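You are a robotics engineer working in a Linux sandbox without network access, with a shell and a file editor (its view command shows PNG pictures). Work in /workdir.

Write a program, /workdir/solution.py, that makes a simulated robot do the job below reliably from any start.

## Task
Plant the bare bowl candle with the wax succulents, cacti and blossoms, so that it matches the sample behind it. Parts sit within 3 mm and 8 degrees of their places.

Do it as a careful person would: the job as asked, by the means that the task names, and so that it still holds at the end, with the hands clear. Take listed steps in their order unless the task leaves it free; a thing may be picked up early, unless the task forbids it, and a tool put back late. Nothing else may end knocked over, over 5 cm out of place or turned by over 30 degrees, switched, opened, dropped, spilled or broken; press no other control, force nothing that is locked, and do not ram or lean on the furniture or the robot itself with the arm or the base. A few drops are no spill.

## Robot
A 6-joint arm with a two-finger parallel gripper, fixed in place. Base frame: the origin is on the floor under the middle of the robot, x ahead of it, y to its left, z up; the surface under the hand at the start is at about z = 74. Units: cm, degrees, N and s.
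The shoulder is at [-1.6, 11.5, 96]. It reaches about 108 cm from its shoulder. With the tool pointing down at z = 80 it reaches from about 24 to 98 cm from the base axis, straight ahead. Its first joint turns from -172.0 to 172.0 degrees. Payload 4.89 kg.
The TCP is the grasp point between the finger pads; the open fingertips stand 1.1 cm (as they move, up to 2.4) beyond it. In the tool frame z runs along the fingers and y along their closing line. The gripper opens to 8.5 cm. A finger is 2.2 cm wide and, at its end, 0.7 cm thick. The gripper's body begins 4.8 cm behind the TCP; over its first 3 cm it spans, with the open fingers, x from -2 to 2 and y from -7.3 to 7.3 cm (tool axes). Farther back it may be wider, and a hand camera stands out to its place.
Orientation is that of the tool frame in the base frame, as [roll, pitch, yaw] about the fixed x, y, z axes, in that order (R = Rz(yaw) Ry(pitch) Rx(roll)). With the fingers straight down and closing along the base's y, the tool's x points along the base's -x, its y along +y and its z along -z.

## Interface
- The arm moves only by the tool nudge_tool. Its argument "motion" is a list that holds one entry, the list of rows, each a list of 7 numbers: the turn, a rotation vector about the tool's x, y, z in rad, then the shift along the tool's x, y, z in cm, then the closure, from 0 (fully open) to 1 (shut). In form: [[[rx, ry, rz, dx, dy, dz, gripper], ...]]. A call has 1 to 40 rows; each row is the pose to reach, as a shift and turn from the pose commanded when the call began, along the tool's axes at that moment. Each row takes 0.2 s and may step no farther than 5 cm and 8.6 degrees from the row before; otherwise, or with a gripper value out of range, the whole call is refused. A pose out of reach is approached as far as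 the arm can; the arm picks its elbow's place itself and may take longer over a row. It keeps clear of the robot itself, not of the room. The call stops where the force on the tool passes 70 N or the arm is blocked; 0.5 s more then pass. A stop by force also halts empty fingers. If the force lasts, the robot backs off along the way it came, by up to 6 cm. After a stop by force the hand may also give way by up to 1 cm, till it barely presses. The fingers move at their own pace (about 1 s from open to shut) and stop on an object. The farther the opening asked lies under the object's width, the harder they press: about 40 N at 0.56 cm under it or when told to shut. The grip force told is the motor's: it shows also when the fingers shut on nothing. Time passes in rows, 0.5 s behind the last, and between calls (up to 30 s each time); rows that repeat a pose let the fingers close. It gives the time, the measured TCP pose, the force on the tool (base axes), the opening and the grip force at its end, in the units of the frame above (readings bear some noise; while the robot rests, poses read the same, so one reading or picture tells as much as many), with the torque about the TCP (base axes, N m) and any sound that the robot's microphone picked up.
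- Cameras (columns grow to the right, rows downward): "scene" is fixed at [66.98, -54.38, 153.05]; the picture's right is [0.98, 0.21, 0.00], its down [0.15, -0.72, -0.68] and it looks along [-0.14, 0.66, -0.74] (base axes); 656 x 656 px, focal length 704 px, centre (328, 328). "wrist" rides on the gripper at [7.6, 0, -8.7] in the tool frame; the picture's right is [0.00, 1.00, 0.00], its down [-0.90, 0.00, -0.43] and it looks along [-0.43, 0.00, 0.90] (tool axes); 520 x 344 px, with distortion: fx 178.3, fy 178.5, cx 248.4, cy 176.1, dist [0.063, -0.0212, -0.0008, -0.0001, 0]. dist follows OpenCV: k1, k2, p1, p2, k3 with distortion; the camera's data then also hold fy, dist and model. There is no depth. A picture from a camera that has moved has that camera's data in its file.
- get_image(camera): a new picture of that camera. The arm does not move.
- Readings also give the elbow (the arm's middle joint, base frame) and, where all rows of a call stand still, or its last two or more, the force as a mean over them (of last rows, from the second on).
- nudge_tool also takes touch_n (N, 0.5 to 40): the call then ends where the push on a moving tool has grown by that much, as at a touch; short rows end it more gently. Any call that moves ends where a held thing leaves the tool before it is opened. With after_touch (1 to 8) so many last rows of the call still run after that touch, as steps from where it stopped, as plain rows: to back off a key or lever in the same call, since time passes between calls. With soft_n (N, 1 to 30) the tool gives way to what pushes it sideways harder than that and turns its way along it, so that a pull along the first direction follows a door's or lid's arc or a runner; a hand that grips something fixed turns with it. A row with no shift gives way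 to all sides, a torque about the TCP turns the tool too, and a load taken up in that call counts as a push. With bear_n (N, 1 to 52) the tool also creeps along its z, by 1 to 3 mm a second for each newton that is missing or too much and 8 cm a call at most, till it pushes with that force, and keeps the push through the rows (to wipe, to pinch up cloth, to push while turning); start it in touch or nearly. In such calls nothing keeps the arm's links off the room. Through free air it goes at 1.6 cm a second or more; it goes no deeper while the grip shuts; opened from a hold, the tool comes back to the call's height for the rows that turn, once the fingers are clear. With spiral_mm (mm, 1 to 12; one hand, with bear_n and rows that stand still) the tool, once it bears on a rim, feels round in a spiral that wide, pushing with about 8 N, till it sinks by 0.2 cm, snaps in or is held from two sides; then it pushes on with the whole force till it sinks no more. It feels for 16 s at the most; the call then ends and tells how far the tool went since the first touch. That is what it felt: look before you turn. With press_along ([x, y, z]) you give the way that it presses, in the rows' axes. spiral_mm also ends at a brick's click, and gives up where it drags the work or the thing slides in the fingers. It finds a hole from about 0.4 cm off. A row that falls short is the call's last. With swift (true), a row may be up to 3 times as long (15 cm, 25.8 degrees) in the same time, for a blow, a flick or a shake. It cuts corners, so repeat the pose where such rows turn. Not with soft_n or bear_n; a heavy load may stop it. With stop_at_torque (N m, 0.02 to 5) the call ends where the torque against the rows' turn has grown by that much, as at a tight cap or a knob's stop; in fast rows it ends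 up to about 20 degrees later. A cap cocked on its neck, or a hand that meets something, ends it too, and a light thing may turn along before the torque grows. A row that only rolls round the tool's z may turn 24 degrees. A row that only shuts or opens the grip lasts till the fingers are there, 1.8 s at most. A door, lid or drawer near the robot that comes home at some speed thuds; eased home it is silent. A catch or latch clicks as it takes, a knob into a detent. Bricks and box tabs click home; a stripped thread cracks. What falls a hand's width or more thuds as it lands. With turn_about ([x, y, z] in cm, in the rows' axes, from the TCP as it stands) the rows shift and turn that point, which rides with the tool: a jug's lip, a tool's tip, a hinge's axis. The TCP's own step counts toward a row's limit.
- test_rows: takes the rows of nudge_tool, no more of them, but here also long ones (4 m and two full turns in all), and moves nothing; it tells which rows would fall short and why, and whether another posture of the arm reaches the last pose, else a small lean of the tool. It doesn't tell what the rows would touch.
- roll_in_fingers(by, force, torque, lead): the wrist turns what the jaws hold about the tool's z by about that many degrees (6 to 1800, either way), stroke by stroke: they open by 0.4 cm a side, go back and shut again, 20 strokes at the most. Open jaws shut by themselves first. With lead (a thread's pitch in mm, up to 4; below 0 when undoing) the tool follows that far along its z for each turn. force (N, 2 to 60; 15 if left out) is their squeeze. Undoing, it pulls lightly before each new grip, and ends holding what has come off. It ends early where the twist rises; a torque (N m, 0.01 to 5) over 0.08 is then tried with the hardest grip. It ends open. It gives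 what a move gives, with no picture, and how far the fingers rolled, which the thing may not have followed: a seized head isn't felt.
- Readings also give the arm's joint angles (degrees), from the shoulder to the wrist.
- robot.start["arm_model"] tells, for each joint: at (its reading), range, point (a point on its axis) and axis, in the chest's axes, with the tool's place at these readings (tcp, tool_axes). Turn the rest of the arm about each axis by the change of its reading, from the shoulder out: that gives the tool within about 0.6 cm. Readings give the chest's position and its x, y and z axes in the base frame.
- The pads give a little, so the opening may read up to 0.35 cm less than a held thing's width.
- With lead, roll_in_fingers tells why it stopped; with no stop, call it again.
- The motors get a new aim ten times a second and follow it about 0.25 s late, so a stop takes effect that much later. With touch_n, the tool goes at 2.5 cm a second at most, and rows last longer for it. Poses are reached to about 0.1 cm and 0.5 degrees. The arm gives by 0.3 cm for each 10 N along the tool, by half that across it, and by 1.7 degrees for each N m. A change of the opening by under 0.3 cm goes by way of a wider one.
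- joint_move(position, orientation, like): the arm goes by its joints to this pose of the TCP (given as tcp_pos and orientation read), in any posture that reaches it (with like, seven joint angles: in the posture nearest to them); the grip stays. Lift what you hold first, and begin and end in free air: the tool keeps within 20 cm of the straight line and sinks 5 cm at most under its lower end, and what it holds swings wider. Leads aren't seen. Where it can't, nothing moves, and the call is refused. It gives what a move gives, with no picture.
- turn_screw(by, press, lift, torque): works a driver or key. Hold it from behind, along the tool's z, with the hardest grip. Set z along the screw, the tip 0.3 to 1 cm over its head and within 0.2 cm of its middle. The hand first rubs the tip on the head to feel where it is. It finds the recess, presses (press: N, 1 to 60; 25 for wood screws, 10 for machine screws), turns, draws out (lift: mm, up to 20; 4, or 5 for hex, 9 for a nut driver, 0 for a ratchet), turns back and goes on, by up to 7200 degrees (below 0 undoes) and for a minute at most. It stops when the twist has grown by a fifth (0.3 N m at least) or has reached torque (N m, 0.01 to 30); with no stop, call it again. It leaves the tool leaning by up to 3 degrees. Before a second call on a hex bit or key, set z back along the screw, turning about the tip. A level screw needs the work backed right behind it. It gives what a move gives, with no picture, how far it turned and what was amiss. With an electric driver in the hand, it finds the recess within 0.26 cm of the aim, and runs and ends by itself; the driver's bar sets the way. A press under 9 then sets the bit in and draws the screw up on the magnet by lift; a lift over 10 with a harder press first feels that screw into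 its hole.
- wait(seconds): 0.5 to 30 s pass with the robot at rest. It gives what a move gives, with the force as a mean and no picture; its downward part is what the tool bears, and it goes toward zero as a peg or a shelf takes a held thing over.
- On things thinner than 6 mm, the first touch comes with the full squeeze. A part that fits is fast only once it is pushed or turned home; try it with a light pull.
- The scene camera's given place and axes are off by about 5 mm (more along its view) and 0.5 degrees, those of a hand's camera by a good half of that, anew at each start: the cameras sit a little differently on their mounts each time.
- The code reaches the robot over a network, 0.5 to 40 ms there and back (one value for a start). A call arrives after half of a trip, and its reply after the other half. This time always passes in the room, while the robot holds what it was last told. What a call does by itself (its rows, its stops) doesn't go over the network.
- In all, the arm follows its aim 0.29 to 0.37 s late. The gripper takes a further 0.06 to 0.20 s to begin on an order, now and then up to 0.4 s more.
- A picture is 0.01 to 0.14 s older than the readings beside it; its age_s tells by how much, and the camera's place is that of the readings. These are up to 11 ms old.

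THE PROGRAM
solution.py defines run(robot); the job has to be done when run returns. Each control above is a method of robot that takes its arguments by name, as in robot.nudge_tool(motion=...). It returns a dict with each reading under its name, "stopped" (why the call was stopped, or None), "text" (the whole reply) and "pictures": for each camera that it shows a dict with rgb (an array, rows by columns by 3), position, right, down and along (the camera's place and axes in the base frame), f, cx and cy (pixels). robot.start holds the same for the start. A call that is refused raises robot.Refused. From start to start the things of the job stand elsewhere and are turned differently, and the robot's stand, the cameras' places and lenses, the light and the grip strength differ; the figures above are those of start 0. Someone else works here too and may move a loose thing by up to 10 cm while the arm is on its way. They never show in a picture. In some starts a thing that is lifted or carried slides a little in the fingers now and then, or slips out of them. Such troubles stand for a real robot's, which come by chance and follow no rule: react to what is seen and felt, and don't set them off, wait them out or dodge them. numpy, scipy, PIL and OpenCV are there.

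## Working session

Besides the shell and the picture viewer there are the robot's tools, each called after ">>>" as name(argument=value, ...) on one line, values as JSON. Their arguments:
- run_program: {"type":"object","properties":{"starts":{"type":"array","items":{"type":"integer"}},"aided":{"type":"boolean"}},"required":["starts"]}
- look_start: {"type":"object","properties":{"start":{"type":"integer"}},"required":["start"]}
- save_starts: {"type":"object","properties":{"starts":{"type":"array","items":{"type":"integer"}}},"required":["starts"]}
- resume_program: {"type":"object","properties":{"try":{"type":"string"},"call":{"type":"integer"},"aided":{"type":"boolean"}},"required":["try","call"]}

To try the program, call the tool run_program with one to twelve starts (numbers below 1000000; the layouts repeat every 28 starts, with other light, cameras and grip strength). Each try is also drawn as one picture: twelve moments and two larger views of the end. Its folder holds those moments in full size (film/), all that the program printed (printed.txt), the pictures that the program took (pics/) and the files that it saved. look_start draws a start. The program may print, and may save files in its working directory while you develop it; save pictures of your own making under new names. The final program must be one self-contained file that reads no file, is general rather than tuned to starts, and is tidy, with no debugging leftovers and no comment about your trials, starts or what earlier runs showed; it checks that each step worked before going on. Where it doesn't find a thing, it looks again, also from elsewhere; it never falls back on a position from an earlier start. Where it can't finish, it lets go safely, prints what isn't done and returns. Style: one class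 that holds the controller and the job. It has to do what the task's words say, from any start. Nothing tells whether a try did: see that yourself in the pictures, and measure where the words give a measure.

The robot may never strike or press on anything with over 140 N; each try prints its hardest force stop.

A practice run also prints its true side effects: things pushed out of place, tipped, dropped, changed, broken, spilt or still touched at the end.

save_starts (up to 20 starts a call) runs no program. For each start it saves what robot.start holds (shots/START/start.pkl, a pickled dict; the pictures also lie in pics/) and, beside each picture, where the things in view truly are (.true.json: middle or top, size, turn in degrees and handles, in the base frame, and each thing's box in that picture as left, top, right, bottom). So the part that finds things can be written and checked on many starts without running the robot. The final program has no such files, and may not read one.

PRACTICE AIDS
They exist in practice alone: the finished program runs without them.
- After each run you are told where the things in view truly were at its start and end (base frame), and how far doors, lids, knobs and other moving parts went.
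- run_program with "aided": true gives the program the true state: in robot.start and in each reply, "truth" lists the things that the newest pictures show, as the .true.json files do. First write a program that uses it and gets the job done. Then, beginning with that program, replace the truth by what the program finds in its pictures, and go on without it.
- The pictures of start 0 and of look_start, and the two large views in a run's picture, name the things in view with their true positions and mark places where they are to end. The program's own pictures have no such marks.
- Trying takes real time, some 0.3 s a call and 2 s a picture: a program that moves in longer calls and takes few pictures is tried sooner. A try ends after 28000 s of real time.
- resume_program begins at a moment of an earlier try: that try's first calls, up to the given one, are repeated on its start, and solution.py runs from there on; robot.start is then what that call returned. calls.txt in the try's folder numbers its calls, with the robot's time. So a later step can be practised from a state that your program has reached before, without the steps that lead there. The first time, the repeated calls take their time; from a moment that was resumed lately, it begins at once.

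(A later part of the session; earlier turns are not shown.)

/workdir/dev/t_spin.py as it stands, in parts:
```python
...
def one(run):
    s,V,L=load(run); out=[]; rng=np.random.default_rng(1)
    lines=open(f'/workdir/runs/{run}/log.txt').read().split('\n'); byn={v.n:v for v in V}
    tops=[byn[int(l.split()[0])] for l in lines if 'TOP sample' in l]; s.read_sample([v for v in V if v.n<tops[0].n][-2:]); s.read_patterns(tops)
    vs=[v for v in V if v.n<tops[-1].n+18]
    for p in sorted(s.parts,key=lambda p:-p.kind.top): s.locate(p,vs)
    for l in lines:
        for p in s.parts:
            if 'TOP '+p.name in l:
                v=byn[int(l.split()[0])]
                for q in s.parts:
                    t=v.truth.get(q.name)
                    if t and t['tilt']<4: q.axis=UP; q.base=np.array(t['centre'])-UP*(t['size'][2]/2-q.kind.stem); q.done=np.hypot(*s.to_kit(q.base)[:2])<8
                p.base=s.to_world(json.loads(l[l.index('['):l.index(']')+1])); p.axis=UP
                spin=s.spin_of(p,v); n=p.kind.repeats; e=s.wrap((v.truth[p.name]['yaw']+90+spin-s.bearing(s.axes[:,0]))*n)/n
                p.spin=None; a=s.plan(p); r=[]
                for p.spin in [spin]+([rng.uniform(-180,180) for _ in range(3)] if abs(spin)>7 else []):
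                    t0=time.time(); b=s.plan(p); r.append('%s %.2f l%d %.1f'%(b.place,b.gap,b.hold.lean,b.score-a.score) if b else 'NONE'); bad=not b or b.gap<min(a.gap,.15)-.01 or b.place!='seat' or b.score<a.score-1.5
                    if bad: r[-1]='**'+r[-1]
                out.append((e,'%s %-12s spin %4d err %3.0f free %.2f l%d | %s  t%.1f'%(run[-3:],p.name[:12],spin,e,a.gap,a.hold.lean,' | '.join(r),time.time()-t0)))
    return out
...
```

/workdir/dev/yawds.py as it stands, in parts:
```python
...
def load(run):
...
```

>>> run_program(starts=[451,452,454,455,460,462,464,468,469,471,473,474])

```text
start 451: the program ran to its end; ended at 1378 s after 829 calls; force stops 0; side effects: none; picture: runs/021_start451/film.png
truly, at the start (base frame, cm): green wax succulent middle [75.2, 21.5, 77.1], turned -45.0 degrees; purple wax succulent middle [51.1, 45.5, 77.0], turned -45.0 degrees; teal wax succulent middle [83.8, 21.5, 76.6], turned 113.0 degrees; pink wax ball cactus middle [35.3, 42.5, 77.9], turned -24.0 degrees; yellow wax succulent middle [46.3, 42.5, 76.2], turned -9.0 degrees; orange wax ball cactus middle [81.1, 2.8, 77.0], turned -167.0 degrees; red wax succulent middle [52.1, 50.6, 76.7], turned -84.0 degrees; blue wax succulent middle [72.1, 19.7, 76.8], turned 21.0 degrees; green wax column cactus middle [38.1, 49.5, 76.4], turned -109.0 degrees; pink wax blossom middle [56.8, 51.1, 76.7], turned -45.0 degrees; white wax blossom middle [75.9, 9.4, 76.7], turned -45.0 degrees; bare bowl candle middle [62.8, 33.1, 77.3], turned -45.0 degrees; bowl candle board middle [62.4, 32.7, 75.4], turned -45.0 degrees; sample bowl candle middle [82.2, 50.7, 81.7], turned -47.0 degrees
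truly, at the end (base frame, cm): green wax succulent middle [60.2, 27.0, 79.8], turned -45.0 degrees; purple wax succulent middle [65.4, 27.0, 79.7], turned -45.0 degrees; teal wax succulent middle [68.9, 30.5, 79.7], turned -44.0 degrees; pink wax ball cactus middle [68.9, 35.6, 81.0], turned -121.0 degrees; yellow wax succulent middle [65.3, 39.2, 79.7], turned -45.0 degrees; orange wax ball cactus middle [60.3, 39.2, 81.0], turned 160.0 degrees; blue wax succulent middle [56.7, 30.6, 79.8], turned -43.0 degrees; green wax column cactus middle [62.8, 33.1, 82.6], turned -148.0 degrees; pink wax blossom middle [62.8, 33.1, 85.9], turned -45.0 degrees; white wax blossom middle [68.9, 35.5, 82.7], turned -45.0 degrees; bare bowl candle middle [62.8, 33.1, 77.3], turned -45.0 degrees; bowl candle board middle [62.4, 32.7, 75.4], turned -45.0 degrees
Not planted: red succulent

start 452: the program ran to its end; ended at 542 s after 333 calls; force stops 0; side effects: none; picture: runs/021_start452/film.png
truly, at the start (base frame, cm): green wax succulent middle [63.3, -23.0, 77.1], turned -90.0 degrees; purple wax succulent middle [63.3, 11.0, 77.0], turned -90.0 degrees; teal wax succulent middle [63.3, -32.0, 77.0], turned -90.0 degrees; pink wax ball cactus middle [77.4, 27.4, 77.0], turned -166.0 degrees; yellow wax succulent middle [55.3, 11.0, 77.0], turned -90.0 degrees; orange wax ball cactus middle [55.0, -38.9, 77.9], turned 91.0 degrees; red wax succulent middle [71.3, 20.0, 77.1], turned -90.0 degrees; blue wax succulent middle [55.3, -23.0, 77.1], turned -90.0 degrees; green wax column cactus middle [67.0, 29.3, 78.6], turned -115.0 degrees; pink wax blossom middle [71.3, 11.0, 76.7], turned -90.0 degrees; white wax blossom middle [55.3,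 -32.0, 76.7], turned -90.0 degrees; bare bowl candle middle [62.8, -6.0, 77.3], turned -90.0 degrees; bowl candle board middle [62.3, -6.0, 75.4], turned -90.0 degrees; sample bowl candle middle [89.2, 2.7, 81.7], turned -90.0 degrees
truly, at the end (base frame, cm): green wax succulent middle [56.8, -8.5, 79.8], turned -90.0 degrees; purple wax succulent middle [60.3, -12.1, 79.7], turned -94.0 degrees; teal wax succulent middle [65.4, -12.1, 79.7], turned -94.0 degrees; pink wax ball cactus middle [68.9, -8.5, 81.0], turned -148.0 degrees; yellow wax succulent middle [69.0, -3.5, 79.7], turned -87.0 degrees; orange wax ball cactus middle [65.4, 0.1, 81.0], turned 115.0 degrees; red wax succulent middle [60.4, 0.1, 79.8], turned -90.0 degrees; blue wax succulent middle [56.8, -3.5, 79.8], turned -92.0 degrees; green wax column cactus middle [62.9, -6.0, 82.6], turned -143.0 degrees; pink wax blossom middle [62.9, -5.9, 85.9], turned -90.0 degrees; white wax blossom middle [68.9, -8.5, 82.7], turned -89.0 degrees; bare bowl candle middle [62.9, -6.0, 77.3], turned -90.0 degrees; bowl candle board middle [62.3, -6.0, 75.4], turned -90.0 degrees
All parts are planted as in the sample.

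start 454: the program ran to its end; ended at 713 s after 426 calls; force stops 0; side effects: none; picture: runs/021_start454/film.png
truly, at the start (base frame, cm): green wax succulent middle [63.3, -13.0, 77.1], turned -90.0 degrees; purple wax succulent middle [60.5, 20.7, 76.2], turned -76.0 degrees; teal wax succulent middle [63.3, -22.0, 77.0], turned -90.0 degrees; pink wax ball cactus middle [47.2, 24.8, 77.0], turned -36.0 degrees; yellow wax succulent middle [55.3, 21.0, 77.0], turned -90.0 degrees; orange wax ball cactus middle [74.7, -19.8, 77.9], turned 114.0 degrees; red wax succulent middle [69.5, 23.3, 76.7], turned 92.0 degrees; blue wax succulent middle [55.3, -13.0, 77.1], turned -90.0 degrees; green wax column cactus middle [63.9, 39.3, 78.6], turned -23.0 degrees; pink wax blossom middle [71.4, 21.0, 76.7], turned -71.0 degrees; white wax blossom middle [55.3, -22.0, 76.7], turned -90.0 degrees; bare bowl candle middle [62.8, 4.0, 77.3], turned -90.0 degrees; bowl candle board middle [62.3, 4.0, 75.4], turned -90.0 degrees; sample bowl candle middle [88.2, -0.6, 81.7], turned -84.0 degrees
truly, at the end (base frame, cm): green wax succulent middle [56.7, 1.4, 79.8], turned -90.0 degrees; purple wax succulent middle [60.3, -2.2, 79.7], turned -88.0 degrees; teal wax succulent middle [65.3, -2.2, 79.7], turned -90.0 degrees; pink wax ball cactus middle [68.9, 1.4, 81.0], turned 116.0 degrees; yellow wax succulent middle [68.9, 6.5, 79.7], turned -90.0 degrees; orange wax ball cactus middle [65.4, 10.0, 81.0], turned 141.0 degrees; red wax succulent middle [60.3, 10.1, 79.8], turned -91.0 degrees; blue wax succulent middle [56.8, 6.5, 79.8], turned -90.0 degrees; green wax column cactus middle [62.8, 3.9, 82.6], turned -65.0 degrees; pink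 wax blossom middle [62.8, 3.9, 85.9], turned -68.0 degrees; white wax blossom middle [68.9, 1.3, 82.7], turned -90.0 degrees; bare bowl candle middle [62.8, 4.0, 77.3], turned -90.0 degrees; bowl candle board middle [62.3, 4.0, 75.4], turned -90.0 degrees
All parts are planted as in the sample.

start 455: the program ran to its end; ended at 544 s after 345 calls; force stops 0; side effects: none; picture: runs/021_start455/film.png
truly, at the start (base frame, cm): green wax succulent middle [63.3, -13.0, 77.1], turned -90.0 degrees; purple wax succulent middle [63.3, 21.0, 77.0], turned -90.0 degrees; teal wax succulent middle [63.3, -22.0, 77.0], turned -90.0 degrees; pink wax ball cactus middle [51.7, 29.5, 77.9], turned 57.0 degrees; yellow wax succulent middle [55.3, 21.0, 77.0], turned -90.0 degrees; orange wax ball cactus middle [72.2, -22.0, 77.9], turned -2.0 degrees; red wax succulent middle [71.3, 30.0, 77.1], turned -90.0 degrees; blue wax succulent middle [55.3, -13.0, 77.1], turned -90.0 degrees; green wax column cactus middle [57.8, 26.6, 76.4], turned 102.0 degrees; pink wax blossom middle [71.3, 21.0, 76.7], turned -90.0 degrees; white wax blossom middle [55.3, -22.0, 76.7], turned -90.0 degrees; bare bowl candle middle [62.8, 4.0, 77.3], turned -90.0 degrees; bowl candle board middle [62.3, 4.0, 75.4], turned -90.0 degrees
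truly, at the end (base frame, cm): green wax succulent middle [56.7, 1.5, 79.8], turned -90.0 degrees; purple wax succulent middle [60.3, -2.1, 79.7], turned -89.0 degrees; teal wax succulent middle [65.3, -2.1, 79.7], turned -90.0 degrees; pink wax ball cactus middle [68.9, 1.4, 81.0], turned 116.0 degrees; yellow wax succulent middle [68.9, 6.5, 79.7], turned -90.0 degrees; orange wax ball cactus middle [65.3, 10.1, 81.0], turned 12.0 degrees; red wax succulent middle [60.3, 10.1, 79.8], turned -89.0 degrees; blue wax succulent middle [56.7, 6.5, 79.8], turned -90.0 degrees; green wax column cactus middle [62.8, 4.0, 82.6], turned 64.0 degrees; pink wax blossom middle [62.9, 3.9, 85.9], turned -90.0 degrees; white wax blossom middle [68.9, 1.4, 82.7], turned -90.0 degrees; bare bowl candle middle [62.8, 4.0, 77.3], turned -90.0 degrees; bowl candle board middle [62.3, 4.0, 75.4], turned -90.0 degrees
All parts are planted as in the sample.

start 460: the program ran to its end; ended at 673 s after 407 calls; force stops 0; side effects: none; picture: runs/021_start460/film.png
truly, at the start (base frame, cm): green wax succulent middle [63.3, -8.0, 77.1], turned -90.0 degrees; purple wax succulent middle [63.3, 26.0, 77.0], turned -90.0 degrees; teal wax succulent middle [63.3, -17.0, 77.0], turned -90.0 degrees; pink wax ball cactus middle [64.6, 42.2, 76.4], turned 62.0 degrees; yellow wax succulent middle [57.6, 27.6, 76.2], turned 111.0 degrees; orange wax ball cactus middle [72.7, -18.7, 77.9], turned 72.0 degrees; red wax succulent middle [71.3, 35.0, 77.1], turned -90.0 degrees; blue wax succulent middle [55.3, -8.0, 77.1], turned -90.0 degrees; green wax column cactus middle [46.0, 23.6, 78.6], turned 118.0 degrees; pink wax blossom middle [71.3, 26.0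, 76.7], turned -90.0 degrees; white wax blossom middle [55.3, -17.0, 76.7], turned -90.0 degrees
truly, at the end (base frame, cm): green wax succulent middle [56.8, 6.5, 79.8], turned -90.0 degrees; purple wax succulent middle [60.4, 2.9, 79.7], turned -97.0 degrees; teal wax succulent middle [65.4, 2.9, 79.7], turned -90.0 degrees; pink wax ball cactus middle [68.9, 6.5, 81.0], turned -64.0 degrees; yellow wax succulent middle [68.9, 11.5, 79.7], turned -90.0 degrees; orange wax ball cactus middle [65.4, 15.1, 81.0], turned 90.0 degrees; red wax succulent middle [60.3, 15.1, 79.8], turned -90.0 degrees; blue wax succulent middle [56.7, 11.5, 79.8], turned -90.0 degrees; green wax column cactus middle [62.9, 9.0, 82.6], turned 90.0 degrees; pink wax blossom middle [62.8, 9.0, 85.9], turned -90.0 degrees; white wax blossom middle [68.9, 6.5, 82.7], turned -90.0 degrees; bare bowl candle middle [62.8, 9.0, 77.3], turned -90.0 degrees; bowl candle board middle [62.3, 9.0, 75.4], turned -90.0 degrees
All parts are planted as in the sample.

start 462: the program ran to its end; ended at 709 s after 416 calls; force stops 0; side effects: none; picture: runs/021_start462/film.png
truly, at the start (base frame, cm): green wax succulent middle [68.3, -28.0, 77.1], turned -90.0 degrees; purple wax succulent middle [68.3, 6.0, 77.0], turned -90.0 degrees; teal wax succulent middle [68.3, -37.0, 77.0], turned -90.0 degrees; pink wax ball cactus middle [85.8, 16.5, 77.0], turned -140.0 degrees; yellow wax succulent middle [60.3, 6.0, 77.0], turned -90.0 degrees; orange wax ball cactus middle [81.0, -28.6, 77.0], turned 4.0 degrees; red wax succulent middle [74.6, 11.1, 76.7], turned 31.0 degrees; blue wax succulent middle [65.8, -22.4, 76.7], turned -55.0 degrees; green wax column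 cactus middle [64.8, 19.7, 76.4], turned -58.0 degrees; pink wax blossom middle [76.3, 6.0, 76.7], turned -90.0 degrees; white wax blossom middle [60.3, -37.0, 76.7], turned -90.0 degrees; bare bowl candle middle [67.8, -11.0, 77.3], turned -90.0 degrees; bowl candle board middle [67.3, -11.0, 75.4], turned -90.0 degrees
truly, at the end (base frame, cm): green wax succulent middle [61.8, -13.5, 79.8], turned -90.0 degrees; purple wax succulent middle [65.4, -17.1, 79.7], turned -92.0 degrees; teal wax succulent middle [70.4, -17.1, 79.7], turned -90.0 degrees; pink wax ball cactus middle [73.9, -13.5, 81.0], turned -141.0 degrees; yellow wax succulent middle [73.9, -8.4, 79.7], turned -88.0 degrees; orange wax ball cactus middle [70.4, -4.9, 81.0], turned 13.0 degrees; red wax succulent middle [65.3, -4.9, 79.8], turned -91.0 degrees; blue wax succulent middle [61.8, -8.4, 79.8], turned -89.0 degrees; green wax column cactus middle [67.8, -11.0, 82.6], turned -167.0 degrees; pink wax blossom middle [67.9, -11.1, 85.9], turned -87.0 degrees; white wax blossom middle [73.9, -13.5, 82.7], turned -90.0 degrees; bare bowl candle middle [67.8, -11.0, 77.3], turned -90.0 degrees; bowl candle board middle [67.3, -11.0, 75.4], turned -90.0 degrees
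All parts are planted as in the sample.

start 464: the program ran to its end; ended at 601 s after 357 calls; force stops 0; side effects: none; picture: runs/021_start464/film.png
truly, at the start (base frame, cm): green wax succulent middle [73.3, -43.0, 77.1], turned -90.0 degrees; purple wax succulent middle [70.8, -9.9, 76.2], turned 140.0 degrees; teal wax succulent middle [73.3, -52.0, 77.0], turned -90.0 degrees; pink wax ball cactus middle [68.7, 7.0, 77.9], turned -26.0 degrees; yellow wax succulent middle [65.3, -9.0, 77.0], turned -90.0 degrees; orange wax ball cactus middle [83.8, -47.7, 77.9], turned 121.0 degrees; red wax succulent middle [81.3, 0.0, 77.1], turned -90.0 degrees; blue wax succulent middle [65.3, -43.0, 77.1], turned -90.0 degrees; green wax column cactus middle [57.3, -23.4, 78.6], turned 60.0 degrees; pink wax blossom middle [81.3, -9.0, 76.7], turned -90.0 degrees; white wax blossom middle [65.3, -52.0, 76.7], turned -90.0 degrees
truly, at the end (base frame, cm): green wax succulent middle [66.8, -28.5, 79.8], turned -90.0 degrees; purple wax succulent middle [70.3, -32.1, 79.7], turned -94.0 degrees; teal wax succulent middle [75.3, -32.2, 79.7], turned -90.0 degrees; pink wax ball cactus middle [78.9, -28.6, 81.0], turned -63.0 degrees; yellow wax succulent middle [79.0, -23.5, 79.7], turned -91.0 degrees; orange wax ball cactus middle [75.3, -20.0, 81.0], turned -167.0 degrees; red wax succulent middle [70.3, -19.9, 79.8], turned -89.0 degrees; blue wax succulent middle [66.7, -23.5, 79.8], turned -91.0 degrees; green wax column cactus middle [72.8, -26.0, 82.6], turned 65.0 degrees; pink wax blossom middle [72.9, -26.1, 85.9], turned -88.0 degrees; white wax blossom middle [78.9, -28.7, 82.7], turned -91.0 degrees; bare bowl candle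 middle [72.8, -26.0, 77.3], turned -90.0 degrees; bowl candle board middle [72.3, -26.0, 75.4], turned -90.0 degrees
All parts are planted as in the sample.

start 468: the program ran to its end; ended at 809 s after 467 calls; force stops 0; side effects: none; picture: runs/021_start468/film.png
truly, at the start (base frame, cm): green wax succulent middle [71.3, 2.8, 76.8], turned -99.0 degrees; purple wax succulent middle [68.3, 31.0, 77.0], turned -90.0 degrees; teal wax succulent middle [68.3, -12.0, 77.0], turned -90.0 degrees; pink wax ball cactus middle [84.5, 41.3, 77.0], turned 63.0 degrees; yellow wax succulent middle [60.3, 31.0, 77.0], turned -90.0 degrees; orange wax ball cactus middle [61.0, -21.3, 77.0], turned 159.0 degrees; red wax succulent middle [74.9, 33.7, 76.9], turned 7.0 degrees; blue wax succulent middle [60.3, -3.0, 77.1], turned -90.0 degrees; green wax column cactus middle [52.6, 37.3, 78.6], turned -14.0 degrees; pink wax blossom middle [76.3, 30.9, 76.7], turned -91.0 degrees; white wax blossom middle [60.3, -12.0, 76.7], turned -90.0 degrees
truly, at the end (base frame, cm): green wax succulent middle [61.7, 11.5, 79.8], turned -90.0 degrees; purple wax succulent middle [65.3, 7.9, 79.7], turned -88.0 degrees; teal wax succulent middle [70.3, 7.9, 79.7], turned -90.0 degrees; pink wax ball cactus middle [73.9, 11.5, 81.0], turned 13.0 degrees; yellow wax succulent middle [73.9, 16.5, 79.7], turned -90.0 degrees; orange wax ball cactus middle [70.3, 20.1, 81.0], turned -118.0 degrees; red wax succulent middle [65.3, 20.1, 79.8], turned -88.0 degrees; blue wax succulent middle [61.7, 16.5, 79.8], turned -90.0 degrees; green wax column cactus middle [67.9, 14.0, 82.6], turned -38.0 degrees; pink wax blossom middle [67.8, 14.0, 85.9],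 turned -89.0 degrees; white wax blossom middle [74.0, 11.4, 82.7], turned -89.0 degrees; bare bowl candle middle [67.8, 14.0, 77.3], turned -90.0 degrees; bowl candle board middle [67.3, 14.0, 75.4], turned -90.0 degrees
All parts are planted as in the sample.

start 469: the program ran to its end; ended at 740 s after 449 calls; force stops 0; side effects: none; picture: runs/021_start469/film.png
truly, at the start (base frame, cm): green wax succulent middle [72.6, -23.4, 76.7], turned -6.0 degrees; purple wax succulent middle [68.3, 16.0, 77.0], turned -90.0 degrees; teal wax succulent middle [68.3, -27.0, 77.0], turned -90.0 degrees; pink wax ball cactus middle [65.5, 33.4, 77.0], turned 21.0 degrees; yellow wax succulent middle [60.3, 16.0, 77.0], turned -90.0 degrees; orange wax ball cactus middle [62.3, -34.1, 77.9], turned 97.0 degrees; red wax succulent middle [85.4, 29.9, 75.9], turned -32.0 degrees; blue wax succulent middle [60.3, -18.0, 77.1], turned -90.0 degrees; green wax column cactus middle [85.2, 21.2, 78.6], turned 1.0 degrees; pink wax blossom middle [76.3, 16.0, 76.7], turned -90.0 degrees; white wax blossom middle [60.3, -27.0, 76.7], turned -90.0 degrees; bare bowl candle middle [67.8, -1.0, 77.3], turned -90.0 degrees; bowl candle board middle [67.3, -1.0, 75.4], turned -90.0 degrees; sample bowl candle middle [92.8, -5.3, 81.7], turned -91.0 degrees
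truly, at the end (base frame, cm): green wax succulent middle [61.7, -3.5, 79.8], turned -89.0 degrees; purple wax succulent middle [65.3, -7.1, 79.7], turned -90.0 degrees; teal wax succulent middle [70.3, -7.1, 79.7], turned -89.0 degrees; pink wax ball cactus middle [74.0, -3.6, 81.0], turned 29.0 degrees; yellow wax succulent middle [74.0, 1.6, 79.7], turned -87.0 degrees; orange wax ball cactus middle [70.4, 5.1, 81.0], turned 141.0 degrees; red wax succulent middle [65.4, 5.1, 79.8], turned -89.0 degrees; blue wax succulent middle [61.8, 1.5, 79.8], turned -90.0 degrees; green wax column cactus middle [67.8, -1.0, 82.6], turned -12.0 degrees; pink wax blossom middle [67.9, -1.1, 85.9], turned -90.0 degrees; white wax blossom middle [74.0, -3.6, 82.7], turned -90.0 degrees; bare bowl candle middle [67.8, -1.0, 77.3], turned -90.0 degrees; bowl candle board middle [67.3, -1.0, 75.4], turned -90.0 degrees
All parts are planted as in the sample.

start 471: the program ran to its end; ended at 756 s after 452 calls; force stops 0; side effects: none; picture: runs/021_start471/film.png
truly, at the start (base frame, cm): green wax succulent middle [49.7, -54.0, 77.1], turned -135.0 degrees; purple wax succulent middle [75.8, -28.0, 76.2], turned 150.0 degrees; teal wax succulent middle [43.3, -60.3, 77.0], turned -135.0 degrees; pink wax ball cactus middle [92.6, -26.9, 77.9], turned 112.0 degrees; yellow wax succulent middle [71.4, -23.5, 76.2], turned -18.0 degrees; orange wax ball cactus middle [61.8, -63.8, 77.0], turned -156.0 degrees; red wax succulent middle [85.8, -29.2, 77.1], turned -135.0 degrees; blue wax succulent middle [44.1, -48.3, 77.1], turned -135.0 degrees; green wax column cactus middle [69.4, -17.4, 76.4], turned -142.0 degrees; pink wax blossom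 middle [79.4, -35.6, 76.7], turned -135.0 degrees; white wax blossom middle [37.7, -54.7, 76.7], turned -135.0 degrees; bare bowl candle middle [61.4, -41.6, 77.3], turned -135.0 degrees; bowl candle board middle [61.0, -41.2, 75.4], turned -135.0 degrees
truly, at the end (base frame, cm): green wax succulent middle [55.3, -39.1, 79.8], turned -137.0 degrees; purple wax succulent middle [55.3, -44.2, 79.7], turned -135.0 degrees; teal wax succulent middle [58.8, -47.7, 79.7], turned -135.0 degrees; pink wax ball cactus middle [63.9, -47.7, 81.0], turned 138.0 degrees; yellow wax succulent middle [67.5, -44.2, 79.7], turned -136.0 degrees; orange wax ball cactus middle [67.5, -39.1, 81.0], turned -83.0 degrees; red wax succulent middle [63.9, -35.5, 79.8], turned -135.0 degrees; blue wax succulent middle [58.9, -35.5, 79.8], turned -135.0 degrees; green wax column cactus middle [61.4, -41.6, 82.6], turned 148.0 degrees; pink wax blossom middle [61.3, -41.6, 85.9], turned -134.0 degrees; white wax blossom middle [63.8, -47.8, 82.7], turned -134.0 degrees; bare bowl candle middle [61.4, -41.6, 77.3], turned -135.0 degrees; bowl candle board middle [61.0, -41.2, 75.4], turned -135.0 degrees
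All parts are planted as in the sample.

start 473: the program ran to its end; ended at 588 s after 352 calls; force stops 0; side effects: none; picture: runs/021_start473/film.png
truly, at the start (base frame, cm): green wax succulent middle [73.3, -18.0, 77.1], turned -90.0 degrees; purple wax succulent middle [73.3, 16.0, 77.0], turned -90.0 degrees; teal wax succulent middle [73.3, -27.0, 77.0], turned -90.0 degrees; pink wax ball cactus middle [64.1, 28.5, 77.9], turned 17.0 degrees; yellow wax succulent middle [65.3, 16.0, 77.0], turned -90.0 degrees; orange wax ball cactus middle [56.9, -18.5, 77.0], turned 16.0 degrees; red wax succulent middle [79.4, 22.5, 76.7], turned -109.0 degrees; blue wax succulent middle [63.0, -16.6, 76.2], turned -116.0 degrees; green wax column cactus middle [57.8, 9.2, 78.6], turned -112.0 degrees; pink wax blossom middle [81.3, 16.0, 76.7], turned -90.0 degrees; white wax blossom middle [65.3, -27.0, 76.7], turned -90.0 degrees
truly, at the end (base frame, cm): green wax succulent middle [66.7, -3.5, 79.8], turned -88.0 degrees; purple wax succulent middle [70.2, -7.2, 79.7], turned -90.0 degrees; teal wax succulent middle [75.3, -7.2, 79.7], turned -88.0 degrees; pink wax ball cactus middle [78.8, -3.7, 81.0], turned 65.0 degrees; yellow wax succulent middle [78.9, 1.3, 79.7], turned -84.0 degrees; orange wax ball cactus middle [75.5, 5.0, 81.0], turned 13.0 degrees; red wax succulent middle [70.4, 5.0, 79.8], turned -92.0 degrees; blue wax succulent middle [66.7, 1.5, 79.8], turned -86.0 degrees; green wax column cactus middle [72.8, -1.1, 82.6], turned -116.0 degrees; pink wax blossom middle [72.8, -1.1, 85.9], turned -78.0 degrees; white wax blossom middle [78.8, -3.7, 82.7], turned -89.0 degrees; bare bowl candle middle [72.8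, -1.1, 77.3], turned -91.0 degrees; bowl candle board middle [72.3, -1.0, 75.4], turned -90.0 degrees
All parts are planted as in the sample.

start 474: the program ran to its end; ended at 802 s after 466 calls; force stops 0; side effects: none; picture: runs/021_start474/film.png
truly, at the start (base frame, cm): green wax succulent middle [63.3, -8.0, 77.1], turned -90.0 degrees; purple wax succulent middle [65.7, 27.9, 76.2], turned 123.0 degrees; teal wax succulent middle [63.3, -17.0, 77.0], turned -90.0 degrees; pink wax ball cactus middle [83.7, 29.5, 75.9], turned -128.0 degrees; yellow wax succulent middle [55.3, 26.0, 77.0], turned -90.0 degrees; orange wax ball cactus middle [60.0, -24.1, 77.9], turned 11.0 degrees; red wax succulent middle [78.2, 34.5, 75.8], turned -153.0 degrees; blue wax succulent middle [55.3, -8.0, 77.1], turned -90.0 degrees; green wax column cactus middle [62.9, 37.8, 76.4], turned 98.0 degrees; pink wax blossom middle [71.3, 26.0, 76.7], turned -90.0 degrees; white wax blossom middle [55.3, -17.0, 76.7], turned -90.0 degrees; bare bowl candle middle [62.8, 9.0, 77.3], turned -90.0 degrees; bowl candle board middle [62.3, 9.0, 75.4], turned -90.0 degrees
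truly, at the end (base frame, cm): green wax succulent middle [56.7, 6.5, 79.8], turned -90.0 degrees; purple wax succulent middle [60.3, 2.9, 79.7], turned -98.0 degrees; teal wax succulent middle [65.4, 2.9, 79.7], turned -91.0 degrees; pink wax ball cactus middle [68.9, 6.5, 81.0], turned -117.0 degrees; yellow wax succulent middle [68.9, 11.6, 79.7], turned -90.0 degrees; orange wax ball cactus middle [65.3, 15.2, 81.0], turned 135.0 degrees; red wax succulent middle [60.3, 15.1, 79.8], turned -90.0 degrees; blue wax succulent middle [56.7, 11.6, 79.8], turned -90.0 degrees; green wax column cactus middle [62.9, 9.0, 82.6], turned 116.0 degrees; pink wax blossom middle [62.8, 9.1, 85.9], turned -79.0 degrees; white wax blossom middle [68.9, 6.4, 82.7], turned -90.0 degrees; bare bowl candle middle [62.8, 9.0, 77.3], turned -90.0 degrees; bowl candle board middle [62.3, 9.0, 75.4], turned -90.0 degrees
All parts are planted as in the sample.
```

```bash
cd /workdir; cp solution.py dev/solution_021.py; ls runs/021_start451 runs/021_start451/film; ls runs/021_start451/pics | wc -l; cat runs/021_start451/printed.txt; head -5 runs/021_start451/calls.txt | cut -c1-300
```

```text
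runs/021_start451:
calls.txt
film
film.png
pics
printed.txt
solution.py

runs/021_start451/film:
00_0s.png
01_31s.png
02_88s.png
03_137s.png
04_204s.png
05_328s.png
06_466s.png
07_718s.png
08_840s.png
09_987s.png
10_1214s.png
11_1378s.png
654
Not planted: red succulent
1 0.0 s get_image
2 2.1 s nudge_tool
3 2.1 s get_image
4 5.4 s nudge_tool
5 5.4 s get_image
```

View /workdir/runs/021_start451/film.png

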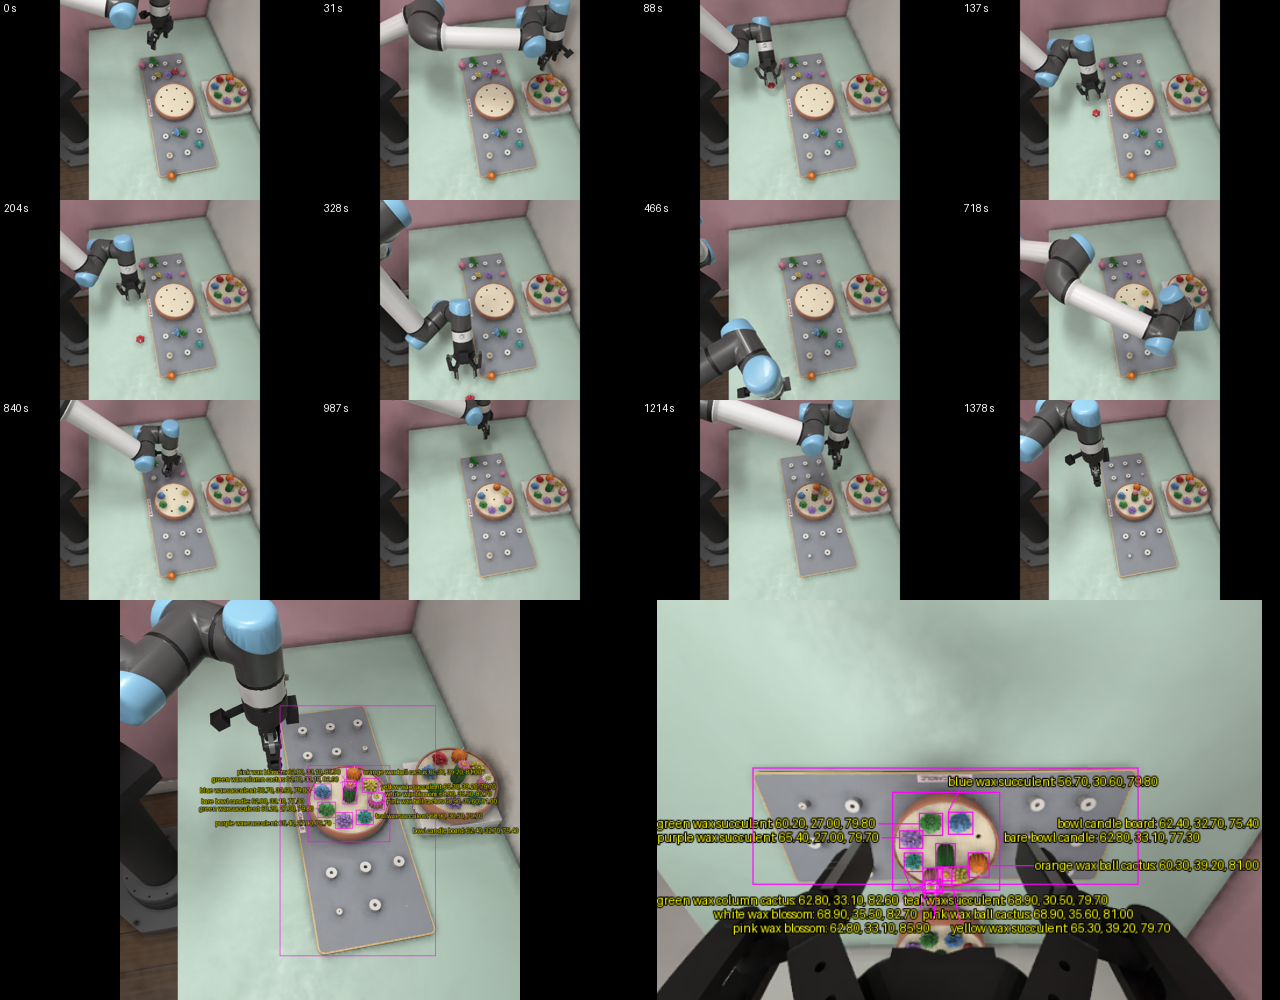

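```bash
cd /workdir; awk '{t=$2; printf "%s:%s:%s ", $1,int($2),substr($4,1,1)} NR==330{exit}' runs/021_start451/calls.txt | fold -w 200; echo; ls runs/021_start451/pics | head -5; cat dev/replay.py | head -50; cat dev/logrun.py
```

```text
1:0:g 2:2:n 3:2:g 4:5:n 5:5:g 6:8:n 7:8:g 8:12:n 9:12:g 10:14:n 11:14:g 12:18:n 13:18:g 14:20:n 15:20:g 16:22:n 17:24:j 18:30:n 19:30:g 20:32:n 21:32:g 22:34:n 23:34:g 24:36:n 25:36:g 26:41:n 27:41:g 
28:43:n 29:43:g 30:45:n 31:45:g 32:48:n 33:48:g 34:50:n 35:50:g 36:52:n 37:53:g 38:55:n 39:55:g 40:57:n 41:57:g 42:62:n 43:62:g 44:64:n 45:64:g 46:66:n 47:66:g 48:72:n 49:72:g 50:74:n 51:76:n 52:78:n 
53:79:n 54:81:n 55:88:n 56:88:g 57:91:n 58:94:n 59:98:n 60:100:n 61:101:n 62:105:n 63:105:g 64:107:n 65:107:g 66:109:n 67:109:g 68:114:n 69:114:g 70:114:g 71:120:w 72:120:g 73:125:w 74:125:g 75:131:w 
76:131:g 77:136:w 78:136:g 79:142:w 80:142:g 81:148:w 82:148:g 83:153:w 84:153:g 85:159:w 86:159:g 87:164:w 88:164:g 89:170:w 90:170:g 91:175:w 92:175:g 93:181:w 94:181:g 95:187:w 96:187:g 97:192:w 98
:192:g 99:198:w 100:198:g 101:203:w 102:203:g 103:209:w 104:209:g 105:214:w 106:214:g 107:220:w 108:220:g 109:225:w 110:226:g 111:231:w 112:231:g 113:237:w 114:237:g 115:242:w 116:242:g 117:248:w 118:
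251:n 119:251:g 120:254:n 121:254:g 122:256:n 123:256:g 124:258:n 125:258:g 126:260:n 127:260:g 128:262:n 129:262:g 130:266:n 131:266:g 132:268:n 133:268:g 134:270:n 135:270:g 136:272:n 137:272:g 138:
275:n 139:275:g 140:277:n 141:277:g 142:279:n 143:279:g 144:282:n 145:282:g 146:285:n 147:285:g 148:287:n 149:287:g 150:289:n 151:289:g 152:294:n 153:294:g 154:294:g 155:300:w 156:300:g 157:305:w 158:
305:g 159:311:w 160:311:g 161:316:w 162:316:g 163:322:w 164:322:g 165:328:w 166:328:g 167:333:w 168:333:g 169:339:w 170:339:g 171:344:w 172:344:g 173:350:w 174:350:g 175:355:w 176:355:g 177:361:w 178:
361:g 179:367:w 180:367:g 181:372:w 182:372:g 183:378:w 184:378:g 185:383:w 186:383:g 187:389:w 188:389:g 189:394:w 190:394:g 191:400:w 192:400:g 193:405:w 194:405:g 195:411:w 196:411:g 197:417:w 198:
417:g 199:422:w 200:422:g 201:426:n 202:426:g 203:428:n 204:428:g 205:430:n 206:430:g 207:432:n 208:432:g 209:434:n 210:434:g 211:436:n 212:436:g 213:440:n 214:440:g 215:443:n 216:443:g 217:445:n 218:
445:g 219:447:n 220:447:g 221:450:n 222:450:g 223:452:n 224:452:g 225:455:n 226:455:g 227:457:n 228:457:g 229:459:n 230:459:g 231:461:n 232:461:g 233:463:n 234:463:g 235:465:n 236:465:g 237:468:n 238:
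468:g 239:470:n 240:470:g 241:473:n 242:473:g 243:475:n 244:475:g 245:478:n 246:478:g 247:480:n 248:480:g 249:482:n 250:482:g 251:485:n 252:485:g 253:487:n 254:487:g 255:489:n 256:489:g 257:493:n 258:
493:g 259:495:n 260:497:n 261:499:n 262:501:n 263:502:n 264:505:n 265:505:g 266:508:n 267:510:n 268:512:n 269:514:n 270:516:n 271:517:n 272:520:n 273:520:g 274:522:n 275:522:g 276:524:n 277:524:g 278:
527:n 279:527:g 280:530:n 281:530:g 282:532:n 283:534:n 284:536:n 285:538:n 286:539:n 287:542:n 288:542:g 289:545:n 290:548:n 291:550:n 292:552:n 293:553:n 294:555:n 295:555:g 296:557:n 297:557:g 298:
560:n 299:560:g 300:562:n 301:562:g 302:564:n 303:564:g 304:568:n 305:568:g 306:570:n 307:572:n 308:574:n 309:575:n 310:577:n 311:580:n 312:580:g 313:583:n 314:586:n 315:588:n 316:589:n 317:591:n 318:
591:g 319:594:n 320:594:g 321:596:n 322:596:g 323:598:n 324:598:g 325:606:n 326:606:g 327:608:n 328:610:n 329:612:n 330:613:n 
000_scene.json
000_scene.png
000_wrist.json
000_wrist.png
001_scene.json
"""Replays a logged try offline: replay.load(RUN, start_number) -> a robot that gives the logged replies."""
import pickle, glob, json, numpy as np
from PIL import Image
class Out(Exception): pass
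class Replay:
    class Refused(Exception): pass
    def __init__(self, run):
        k = int(run.split('start')[1]); d = f'/workdir/runs/{run}'
        self.start = pickle.load(open(f'/workdir/shots/{k}/start.pkl', 'rb'))
        self.start['pictures']['wrist']['rgb'] = np.array(Image.open(d + '/pics/000_wrist.png').convert('RGB'))
        self.log = pickle.load(open(d + '/log.pkl', 'rb')); self.trace = {t['n']: t for t in self.log['trace']}
        self.pics = [p for p in sorted(glob.glob(d + '/pics/*.png')) if '/000_' not in p]; self.n = 0; self.k = 0
    def get_image(self, camera):
        self.n += 1; p = self.pics[self.k]; self.k += 1
        pic = json.load(open(p[:-3] + 'json')); pic['rgb'] = np.array(Image.open(p).convert('RGB'))
        return dict(pictures={camera: pic}, text='', stopped=None)
    def step(self, **kw):
        self.n += 1
        if self.n not in self.trace: raise Out(self.n)
        t = self.trace[self.n]
        return {'tcp_pos': t['tcp'], 'orientation': t['ori'], 'grip_width': t['w'], 'gripper_force': t['g'], 'contact_force': t['f'], 'stopped': t['stopped'], 'text': '', 'time': t['t'], 'joint angles': [0] * 7, 'truth': list(t['truth'].values())}
    nudge_tool = wait = joint_move = step


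import pickle, time, traceback
class Spy:
    """Passes calls on, keeps the truth and logs stops."""
    def __init__(self, robot):
        self.r = robot; self.start = robot.start; self.Refused = robot.Refused; self.truth = {}; self.n = 0; self.t = 0; self.f = open('log.txt', 'w'); self.trace = []
    def log(self, *a):
        print('%4d %5.0f' % (self.n, self.t), *a, file=self.f, flush=True)
    def __getattr__(self, name):
        def call(**kw):
            r = getattr(self.r, name)(**kw); self.n += 1; self.t = r.get('time', self.t)
            for t in r.get('truth', []): self.truth[t['name'].replace(' wax', '')] = t
            if r.get('stopped') and not ('as much as was asked' in r['stopped'] or 'it sank' in r['stopped']): self.log('   stopped:', r['stopped'][:200])
            if 'spiral_mm' in kw or 'sound' in r['text'].lower() or 'heard' in r['text'].lower(): self.log('   text:', ' | '.join(l for l in r['text'].split('\n') if not l.startswith(('time', 'tcp', 'orient', 'contact', 'ft_', 'grip', 'joint', 'elbow', 'chest', 'mean')))[:130])
            if 'tcp_pos' in r: self.trace.append(dict(n=self.n, t=self.t, tcp=r['tcp_pos'], ori=r['orientation'], w=r['grip_width'], g=r['gripper_force'], f=r['contact_force'], stopped=r['stopped'], truth=dict(self.truth), kw={k: v for k, v in kw.items() if k != 'motion'}))
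            return r
        return call

def r2(v): return np.round(v, 2).tolist()
class Dev(Planter):
    views = []
    def L(self, *a): self.robot.log(*a)
    def err(self, p):
        t = self.robot.truth.get(p.name)
        if not t or p.base is None: return ''
        return 'err %s true tilt %s' % (r2(p.base + p.axis * (t['size'][2] / 2 - p.kind.stem) - t['centre']), t['tilt'])
    def inhand(self):
        if not self.held: return ''
        p = self.held.part; t = self.robot.truth.get(p.name)
        if not t: return 'w %.2f' % self.width
        return 'w %.2f inhand %s tilt %s' % (self.width, r2((np.array(t['centre']) - self.tcp) @ self.turn - self.held.base - self.held.axis * (t['size'][2] / 2 - p.kind.stem)), t['tilt'])
    def look(self, camera='wrist'):
        v = super().look(camera); v.n = self.robot.n
        self.views.append({k: x for k, x in vars(v).items() if k != 'blobs'} | dict(tcp=self.tcp, turn=self.turn, width=self.width, held=self.held and dict(name=self.held.part.name, base=self.held.base, axis=self.held.axis), truth=dict(self.robot.truth)))
        return v
    def search(self, parts, views=()):
        self.L('SEARCH', [p.name for p in parts] if len(parts) < 11 else 'all'); super().search(parts, views)
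        for p in parts:
            if p.base is None: self.L('  NOT FOUND', p.name)
    def observe(self, point, wanted):
        ok = super().observe(point, wanted)
        for p in wanted:
          if len(wanted) < 2 or p.name not in ok or not self.in_place(p): self.L('seen' if p.name in ok else 'UNSEEN', p.name, p.base is not None and r2(self.to_kit(p.base)), 'tilt %.0f' % self.tilt_of(p.axis), self.err(p))
        return ok
    def misfit(self, part, view, shifts=0.0):
        m = super().misfit(part, view, shifts); np.ndim(m) == 0 and m > 1.2 and self.L('  misfit %.2f' % m); self.lastm = m; return m
    def hole_near(self, view, point):
        m = super().hole_near(view, point); self.L('  hole', None if m is None else r2(m - point)); return m
    def check_grip(self, view):
        before = self.inhand(); b = self.held.base; ok = super().check_grip(view)
        self.L('  grip' if ok else '  GRIP BAD', 'SLID' if self.held.base is not b else '', 'u %.2f cost %.2f' % (-1.2 + .03 * self.lastm.argmin(), self.lastm.min()), before); return ok
    def pick(self, part, hold):
        ok = super().pick(part, hold); self.L('  pick' if ok else '  PICK FAILED', 'lean', hold.lean, 'gap %.2f skew %.0f' % (hold.gap, hold.skew), self.inhand()); return ok
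    def put(self, plan):
        part = self.held.part; self.arm_fault(part, plan)
        ok = super().put(plan); self.L('  put' if ok else '  PUT FAILED', plan.place, 'lean %.0f gap %.2f' % (self.attitude(plan.turn)[1], plan.gap), 'tilt %.0f' % self.tilt_of(part.axis), self.err(part), 'yaw', self.yaw_err(part)); return ok
    def lower(self, tcp, *a):
        h = super().lower(tcp, *a)
        if h > .3: self.L('    touch at %.2f' % h, a, 'xy', r2((self.tcp - tcp)[:2]), self.inhand())
        return h
    def blocker(self, part, plan):
        t = time.process_time(); o = super().blocker(part, plan)
        if o or not plan or plan.gap < .1: self.L('  BLOCKER', o and o.name, 'plan', plan and (plan.place, round(plan.gap, 2)), 'cpu %.0f' % (time.process_time() - t))
        return o
    def await_rest(self, part):
        t = self.robot.t; super().await_rest(part); self.L('  AWAITED %.0f' % (self.robot.t - t))
    def track_bowl(self):
        super().track_bowl(); self.L('  BOWL', r2(self.bowl_shift), round(self.bowl_twist, 1))
    def arm_fault(self, part, plan): pass
    def yaw_err(self, part, spin=0):
        t = self.robot.truth.get(part.name); n = part.kind.repeats
        return t and round(self.wrap((t['yaw'] + 90 + spin - self.bearing(self.axes[:, 0])) * n) / n)
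    def spin_of(self, part, view):
        spin = super().spin_of(part, view); self.L('  SPIN', part.name, spin, 'err', self.yaw_err(part, spin), r2(view.place - part.base)); return spin
    def finish(self):
        super().finish(); self.L('YAWS', [self.yaw_err(p) for p in self.parts], 'TILTS', [self.robot.truth.get(p.name, {}).get('tilt') for p in self.parts])

def run(robot):
    spy = Spy(robot); s = globals().get('Faulty', Dev)(spy)
    try:
        s.run()
    except Exception:
        spy.log(traceback.format_exc()); print(traceback.format_exc()[-300:])
    for v in s.views: v['rgb'] = cv2.imencode('.webp', v['rgb'], [cv2.IMWRITE_WEBP_QUALITY, 101])[1] if len(s.views) < 150 else cv2.imencode('.jpg', v['rgb'], [cv2.IMWRITE_JPEG_QUALITY, 98, cv2.IMWRITE_JPEG_SAMPLING_FACTOR, cv2.IMWRITE_JPEG_SAMPLING_FACTOR_444])[1]
    pickle.dump(dict(views=s.views, trace=spy.trace, truth=spy.truth, origin=s.origin, axes=s.axes, fix=s.camera_fix, gains=s.gains, sample=s.sample and vars(s.sample)), open('log.pkl', 'wb'))
```

```bash
cd /workdir; cat > /tmp/mp.py <<'E'
import sys, glob, numpy as np
from PIL import Image, ImageDraw
run=sys.argv[1]; calls=list(map(int,sys.argv[2:]))
L=[l.split() for l in open(f'/workdir/runs/{run}/calls.txt')]
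g=[int(l[0]) for l in L if l[3]=='get_image']
pics=[p for p in sorted(glob.glob(f'/workdir/runs/{run}/pics/*.png')) if '/000_' not in p]
n=len(calls); c=3; W,H=520,344
M=Image.new('RGB',(W*c,H*((n+c-1)//c)))
for i,k in enumerate(calls):
    im=Image.open(pics[g.index(k)]).convert('RGB').resize((W,H)); ImageDraw.Draw(im).text((5,5),f'{k} t={L[k-1][1]}',fill=(255,0,0)); M.paste(im,(W*(i%c),H*(i//c)))
M.save('/tmp/m.png')
E
python3 /tmp/mp.py 021_start451 56 63 69 116 147 153 170 200 202
```

```text
(no output)
```

View /tmp/m.png

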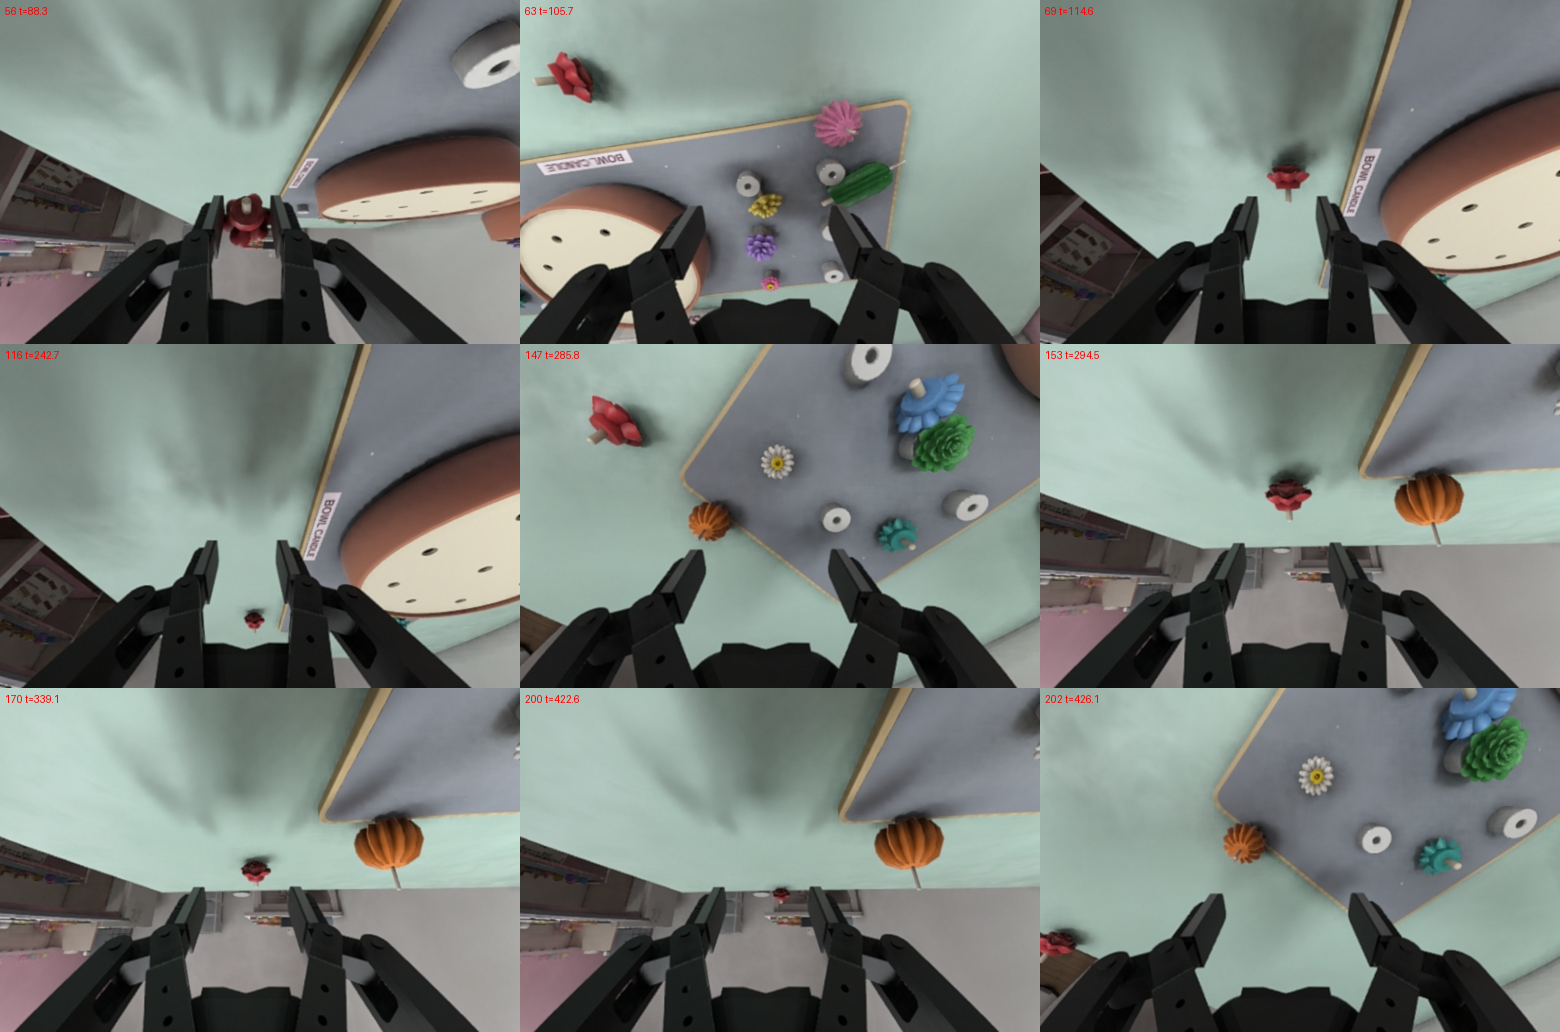

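```bash
cd /workdir; grep -H "AWAITED" runs/*/log.txt | awk '$NF>8' | sed 's#runs/##; s#/log.txt##' | head -40; cat > /tmp/creep.py <<'E'
import pickle, glob, numpy as np
for f in sorted(glob.glob('/workdir/runs/0[12]*/log.pkl')):
    try: tr=pickle.load(open(f,'rb'))['trace']
    except Exception as e: continue
    names={n for t in tr for n in t['truth'] if 'succ' in n or 'cactus' in n or 'blossom' in n}
    for n in names:
        seq=[(t['t'],np.array(t['truth'][n]['centre']),t['truth'][n]['tilt'],t['truth'][n]['yaw'],t['tcp'],t['n']) for t in tr if n in t['truth']]
        run=[]
        def flush():
            if len(run)>=4:
                a,b=run[0],run[-1]; d=np.linalg.norm((b[1]-a[1])[:2]); path=sum(np.linalg.norm((x[1]-y[1])[:2]) for x,y in zip(run,run[1:]))
                if path>0.8: print(f.split('/')[3],n,'calls',a[5],b[5],'T %.0f'%(b[0]-a[0]),'d %.1f path %.1f v %.2f'%(d,path,path/(b[0]-a[0])),'tilt',a[2],run[len(run)//2][2],b[2],'yaw',a[3],run[len(run)//2][3],b[3])
        for a,b in zip(seq,seq[1:]):
            d=np.linalg.norm((b[1]-a[1])[:2]); free=np.linalg.norm(b[1]-b[4])>4.2 and abs(b[1][2]-a[1][2])<0.3
            if free and d>0.03*(b[0]-a[0]) and d>0.03: run.append(b)
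            elif d==0 and free and False: pass
            else: flush(); run=[]
        flush()
E
python3 /tmp/creep.py
```

```text
013_start131: 185   337   AWAITED 61
016_start344: 443   756   AWAITED 28
016_start344: 537   921   AWAITED 17
017_start372: 454   793   AWAITED 11
017_start372: 735  1228   AWAITED 17
017_start373: 424   747   AWAITED 11
017_start374: 545   910   AWAITED 17
015_start301 red succulent calls 4 61 T 86 d 16.9 path 16.9 v 0.20 tilt 137 137 137 yaw -32.0 -32.0 -32.0
020_start441 red succulent calls 4 64 T 84 d 17.1 path 17.1 v 0.20 tilt 137 137 137 yaw -32.0 -32.0 -32.0
```

```bash
cd /workdir; cat > /tmp/lean.py <<'E'
import sys, glob, json, numpy as np
run=sys.argv[1]; calls=list(map(int,sys.argv[2:]))
L=[l.split() for l in open(f'/workdir/runs/{run}/calls.txt')]
g=[int(l[0]) for l in L if l[3]=='get_image']
pics=[p for p in sorted(glob.glob(f'/workdir/runs/{run}/pics/*.json')) if '/000_' not in p and 'true' not in p]
for k in calls:
    j=json.load(open(pics[g.index(k)])); r,d,a=map(np.array,(j['right'],j['down'],j['along']))
    x=-0.903*d-0.43*a; z=-0.43*d+0.903*a
    print(k,L[k-1][1],np.round(j['position'],1),'heading %.0f lean %.0f'%(np.degrees(np.arctan2(r[1],r[0]))+90,np.degrees(np.arctan2(-x[2],-z[2]))))
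E
python3 /tmp/lean.py 021_start451 13 15 19 21 23 25 49 56 69 153; grep -h "put table" runs/019*/log.txt runs/020*/log.txt | awk '{for(i=1;i<=NF;i++) if($i=="tilt"){printf "%s ", $(i+1)}; print ""}' | awk '{print $1, int($2/10+0.5)*10}' | sort -n | uniq -c
```

```text
13 18.4 [ 79.1  35.2 106.1] heading 225 lean 10
15 20.9 [ 63.6  50.8 106.1] heading 225 lean 10
19 30.6 [ 82.4  55.8 102.1] heading -12 lean -10
21 32.7 [77.4 51.1 99.1] heading -13 lean -10
23 34.8 [ 82.   45.7 103.2] heading -18 lean -10
25 36.5 [ 86.9  50.2 103.2] heading -16 lean -10
49 72.2 [49.7 55.3 93.2] heading -63 lean -62
56 88.3 [32.6 35.4 84.7] heading 135 lean 42
69 114.6 [39.3 29.2 87.5] heading 134 lean 18
153 294.5 [65.4  5.5 82.4] heading 130 lean 45
      1 0 0
      2 49 50
      6 60 50
      6 73 180
     10 73 50
      4 90 90
      2 137 140
```

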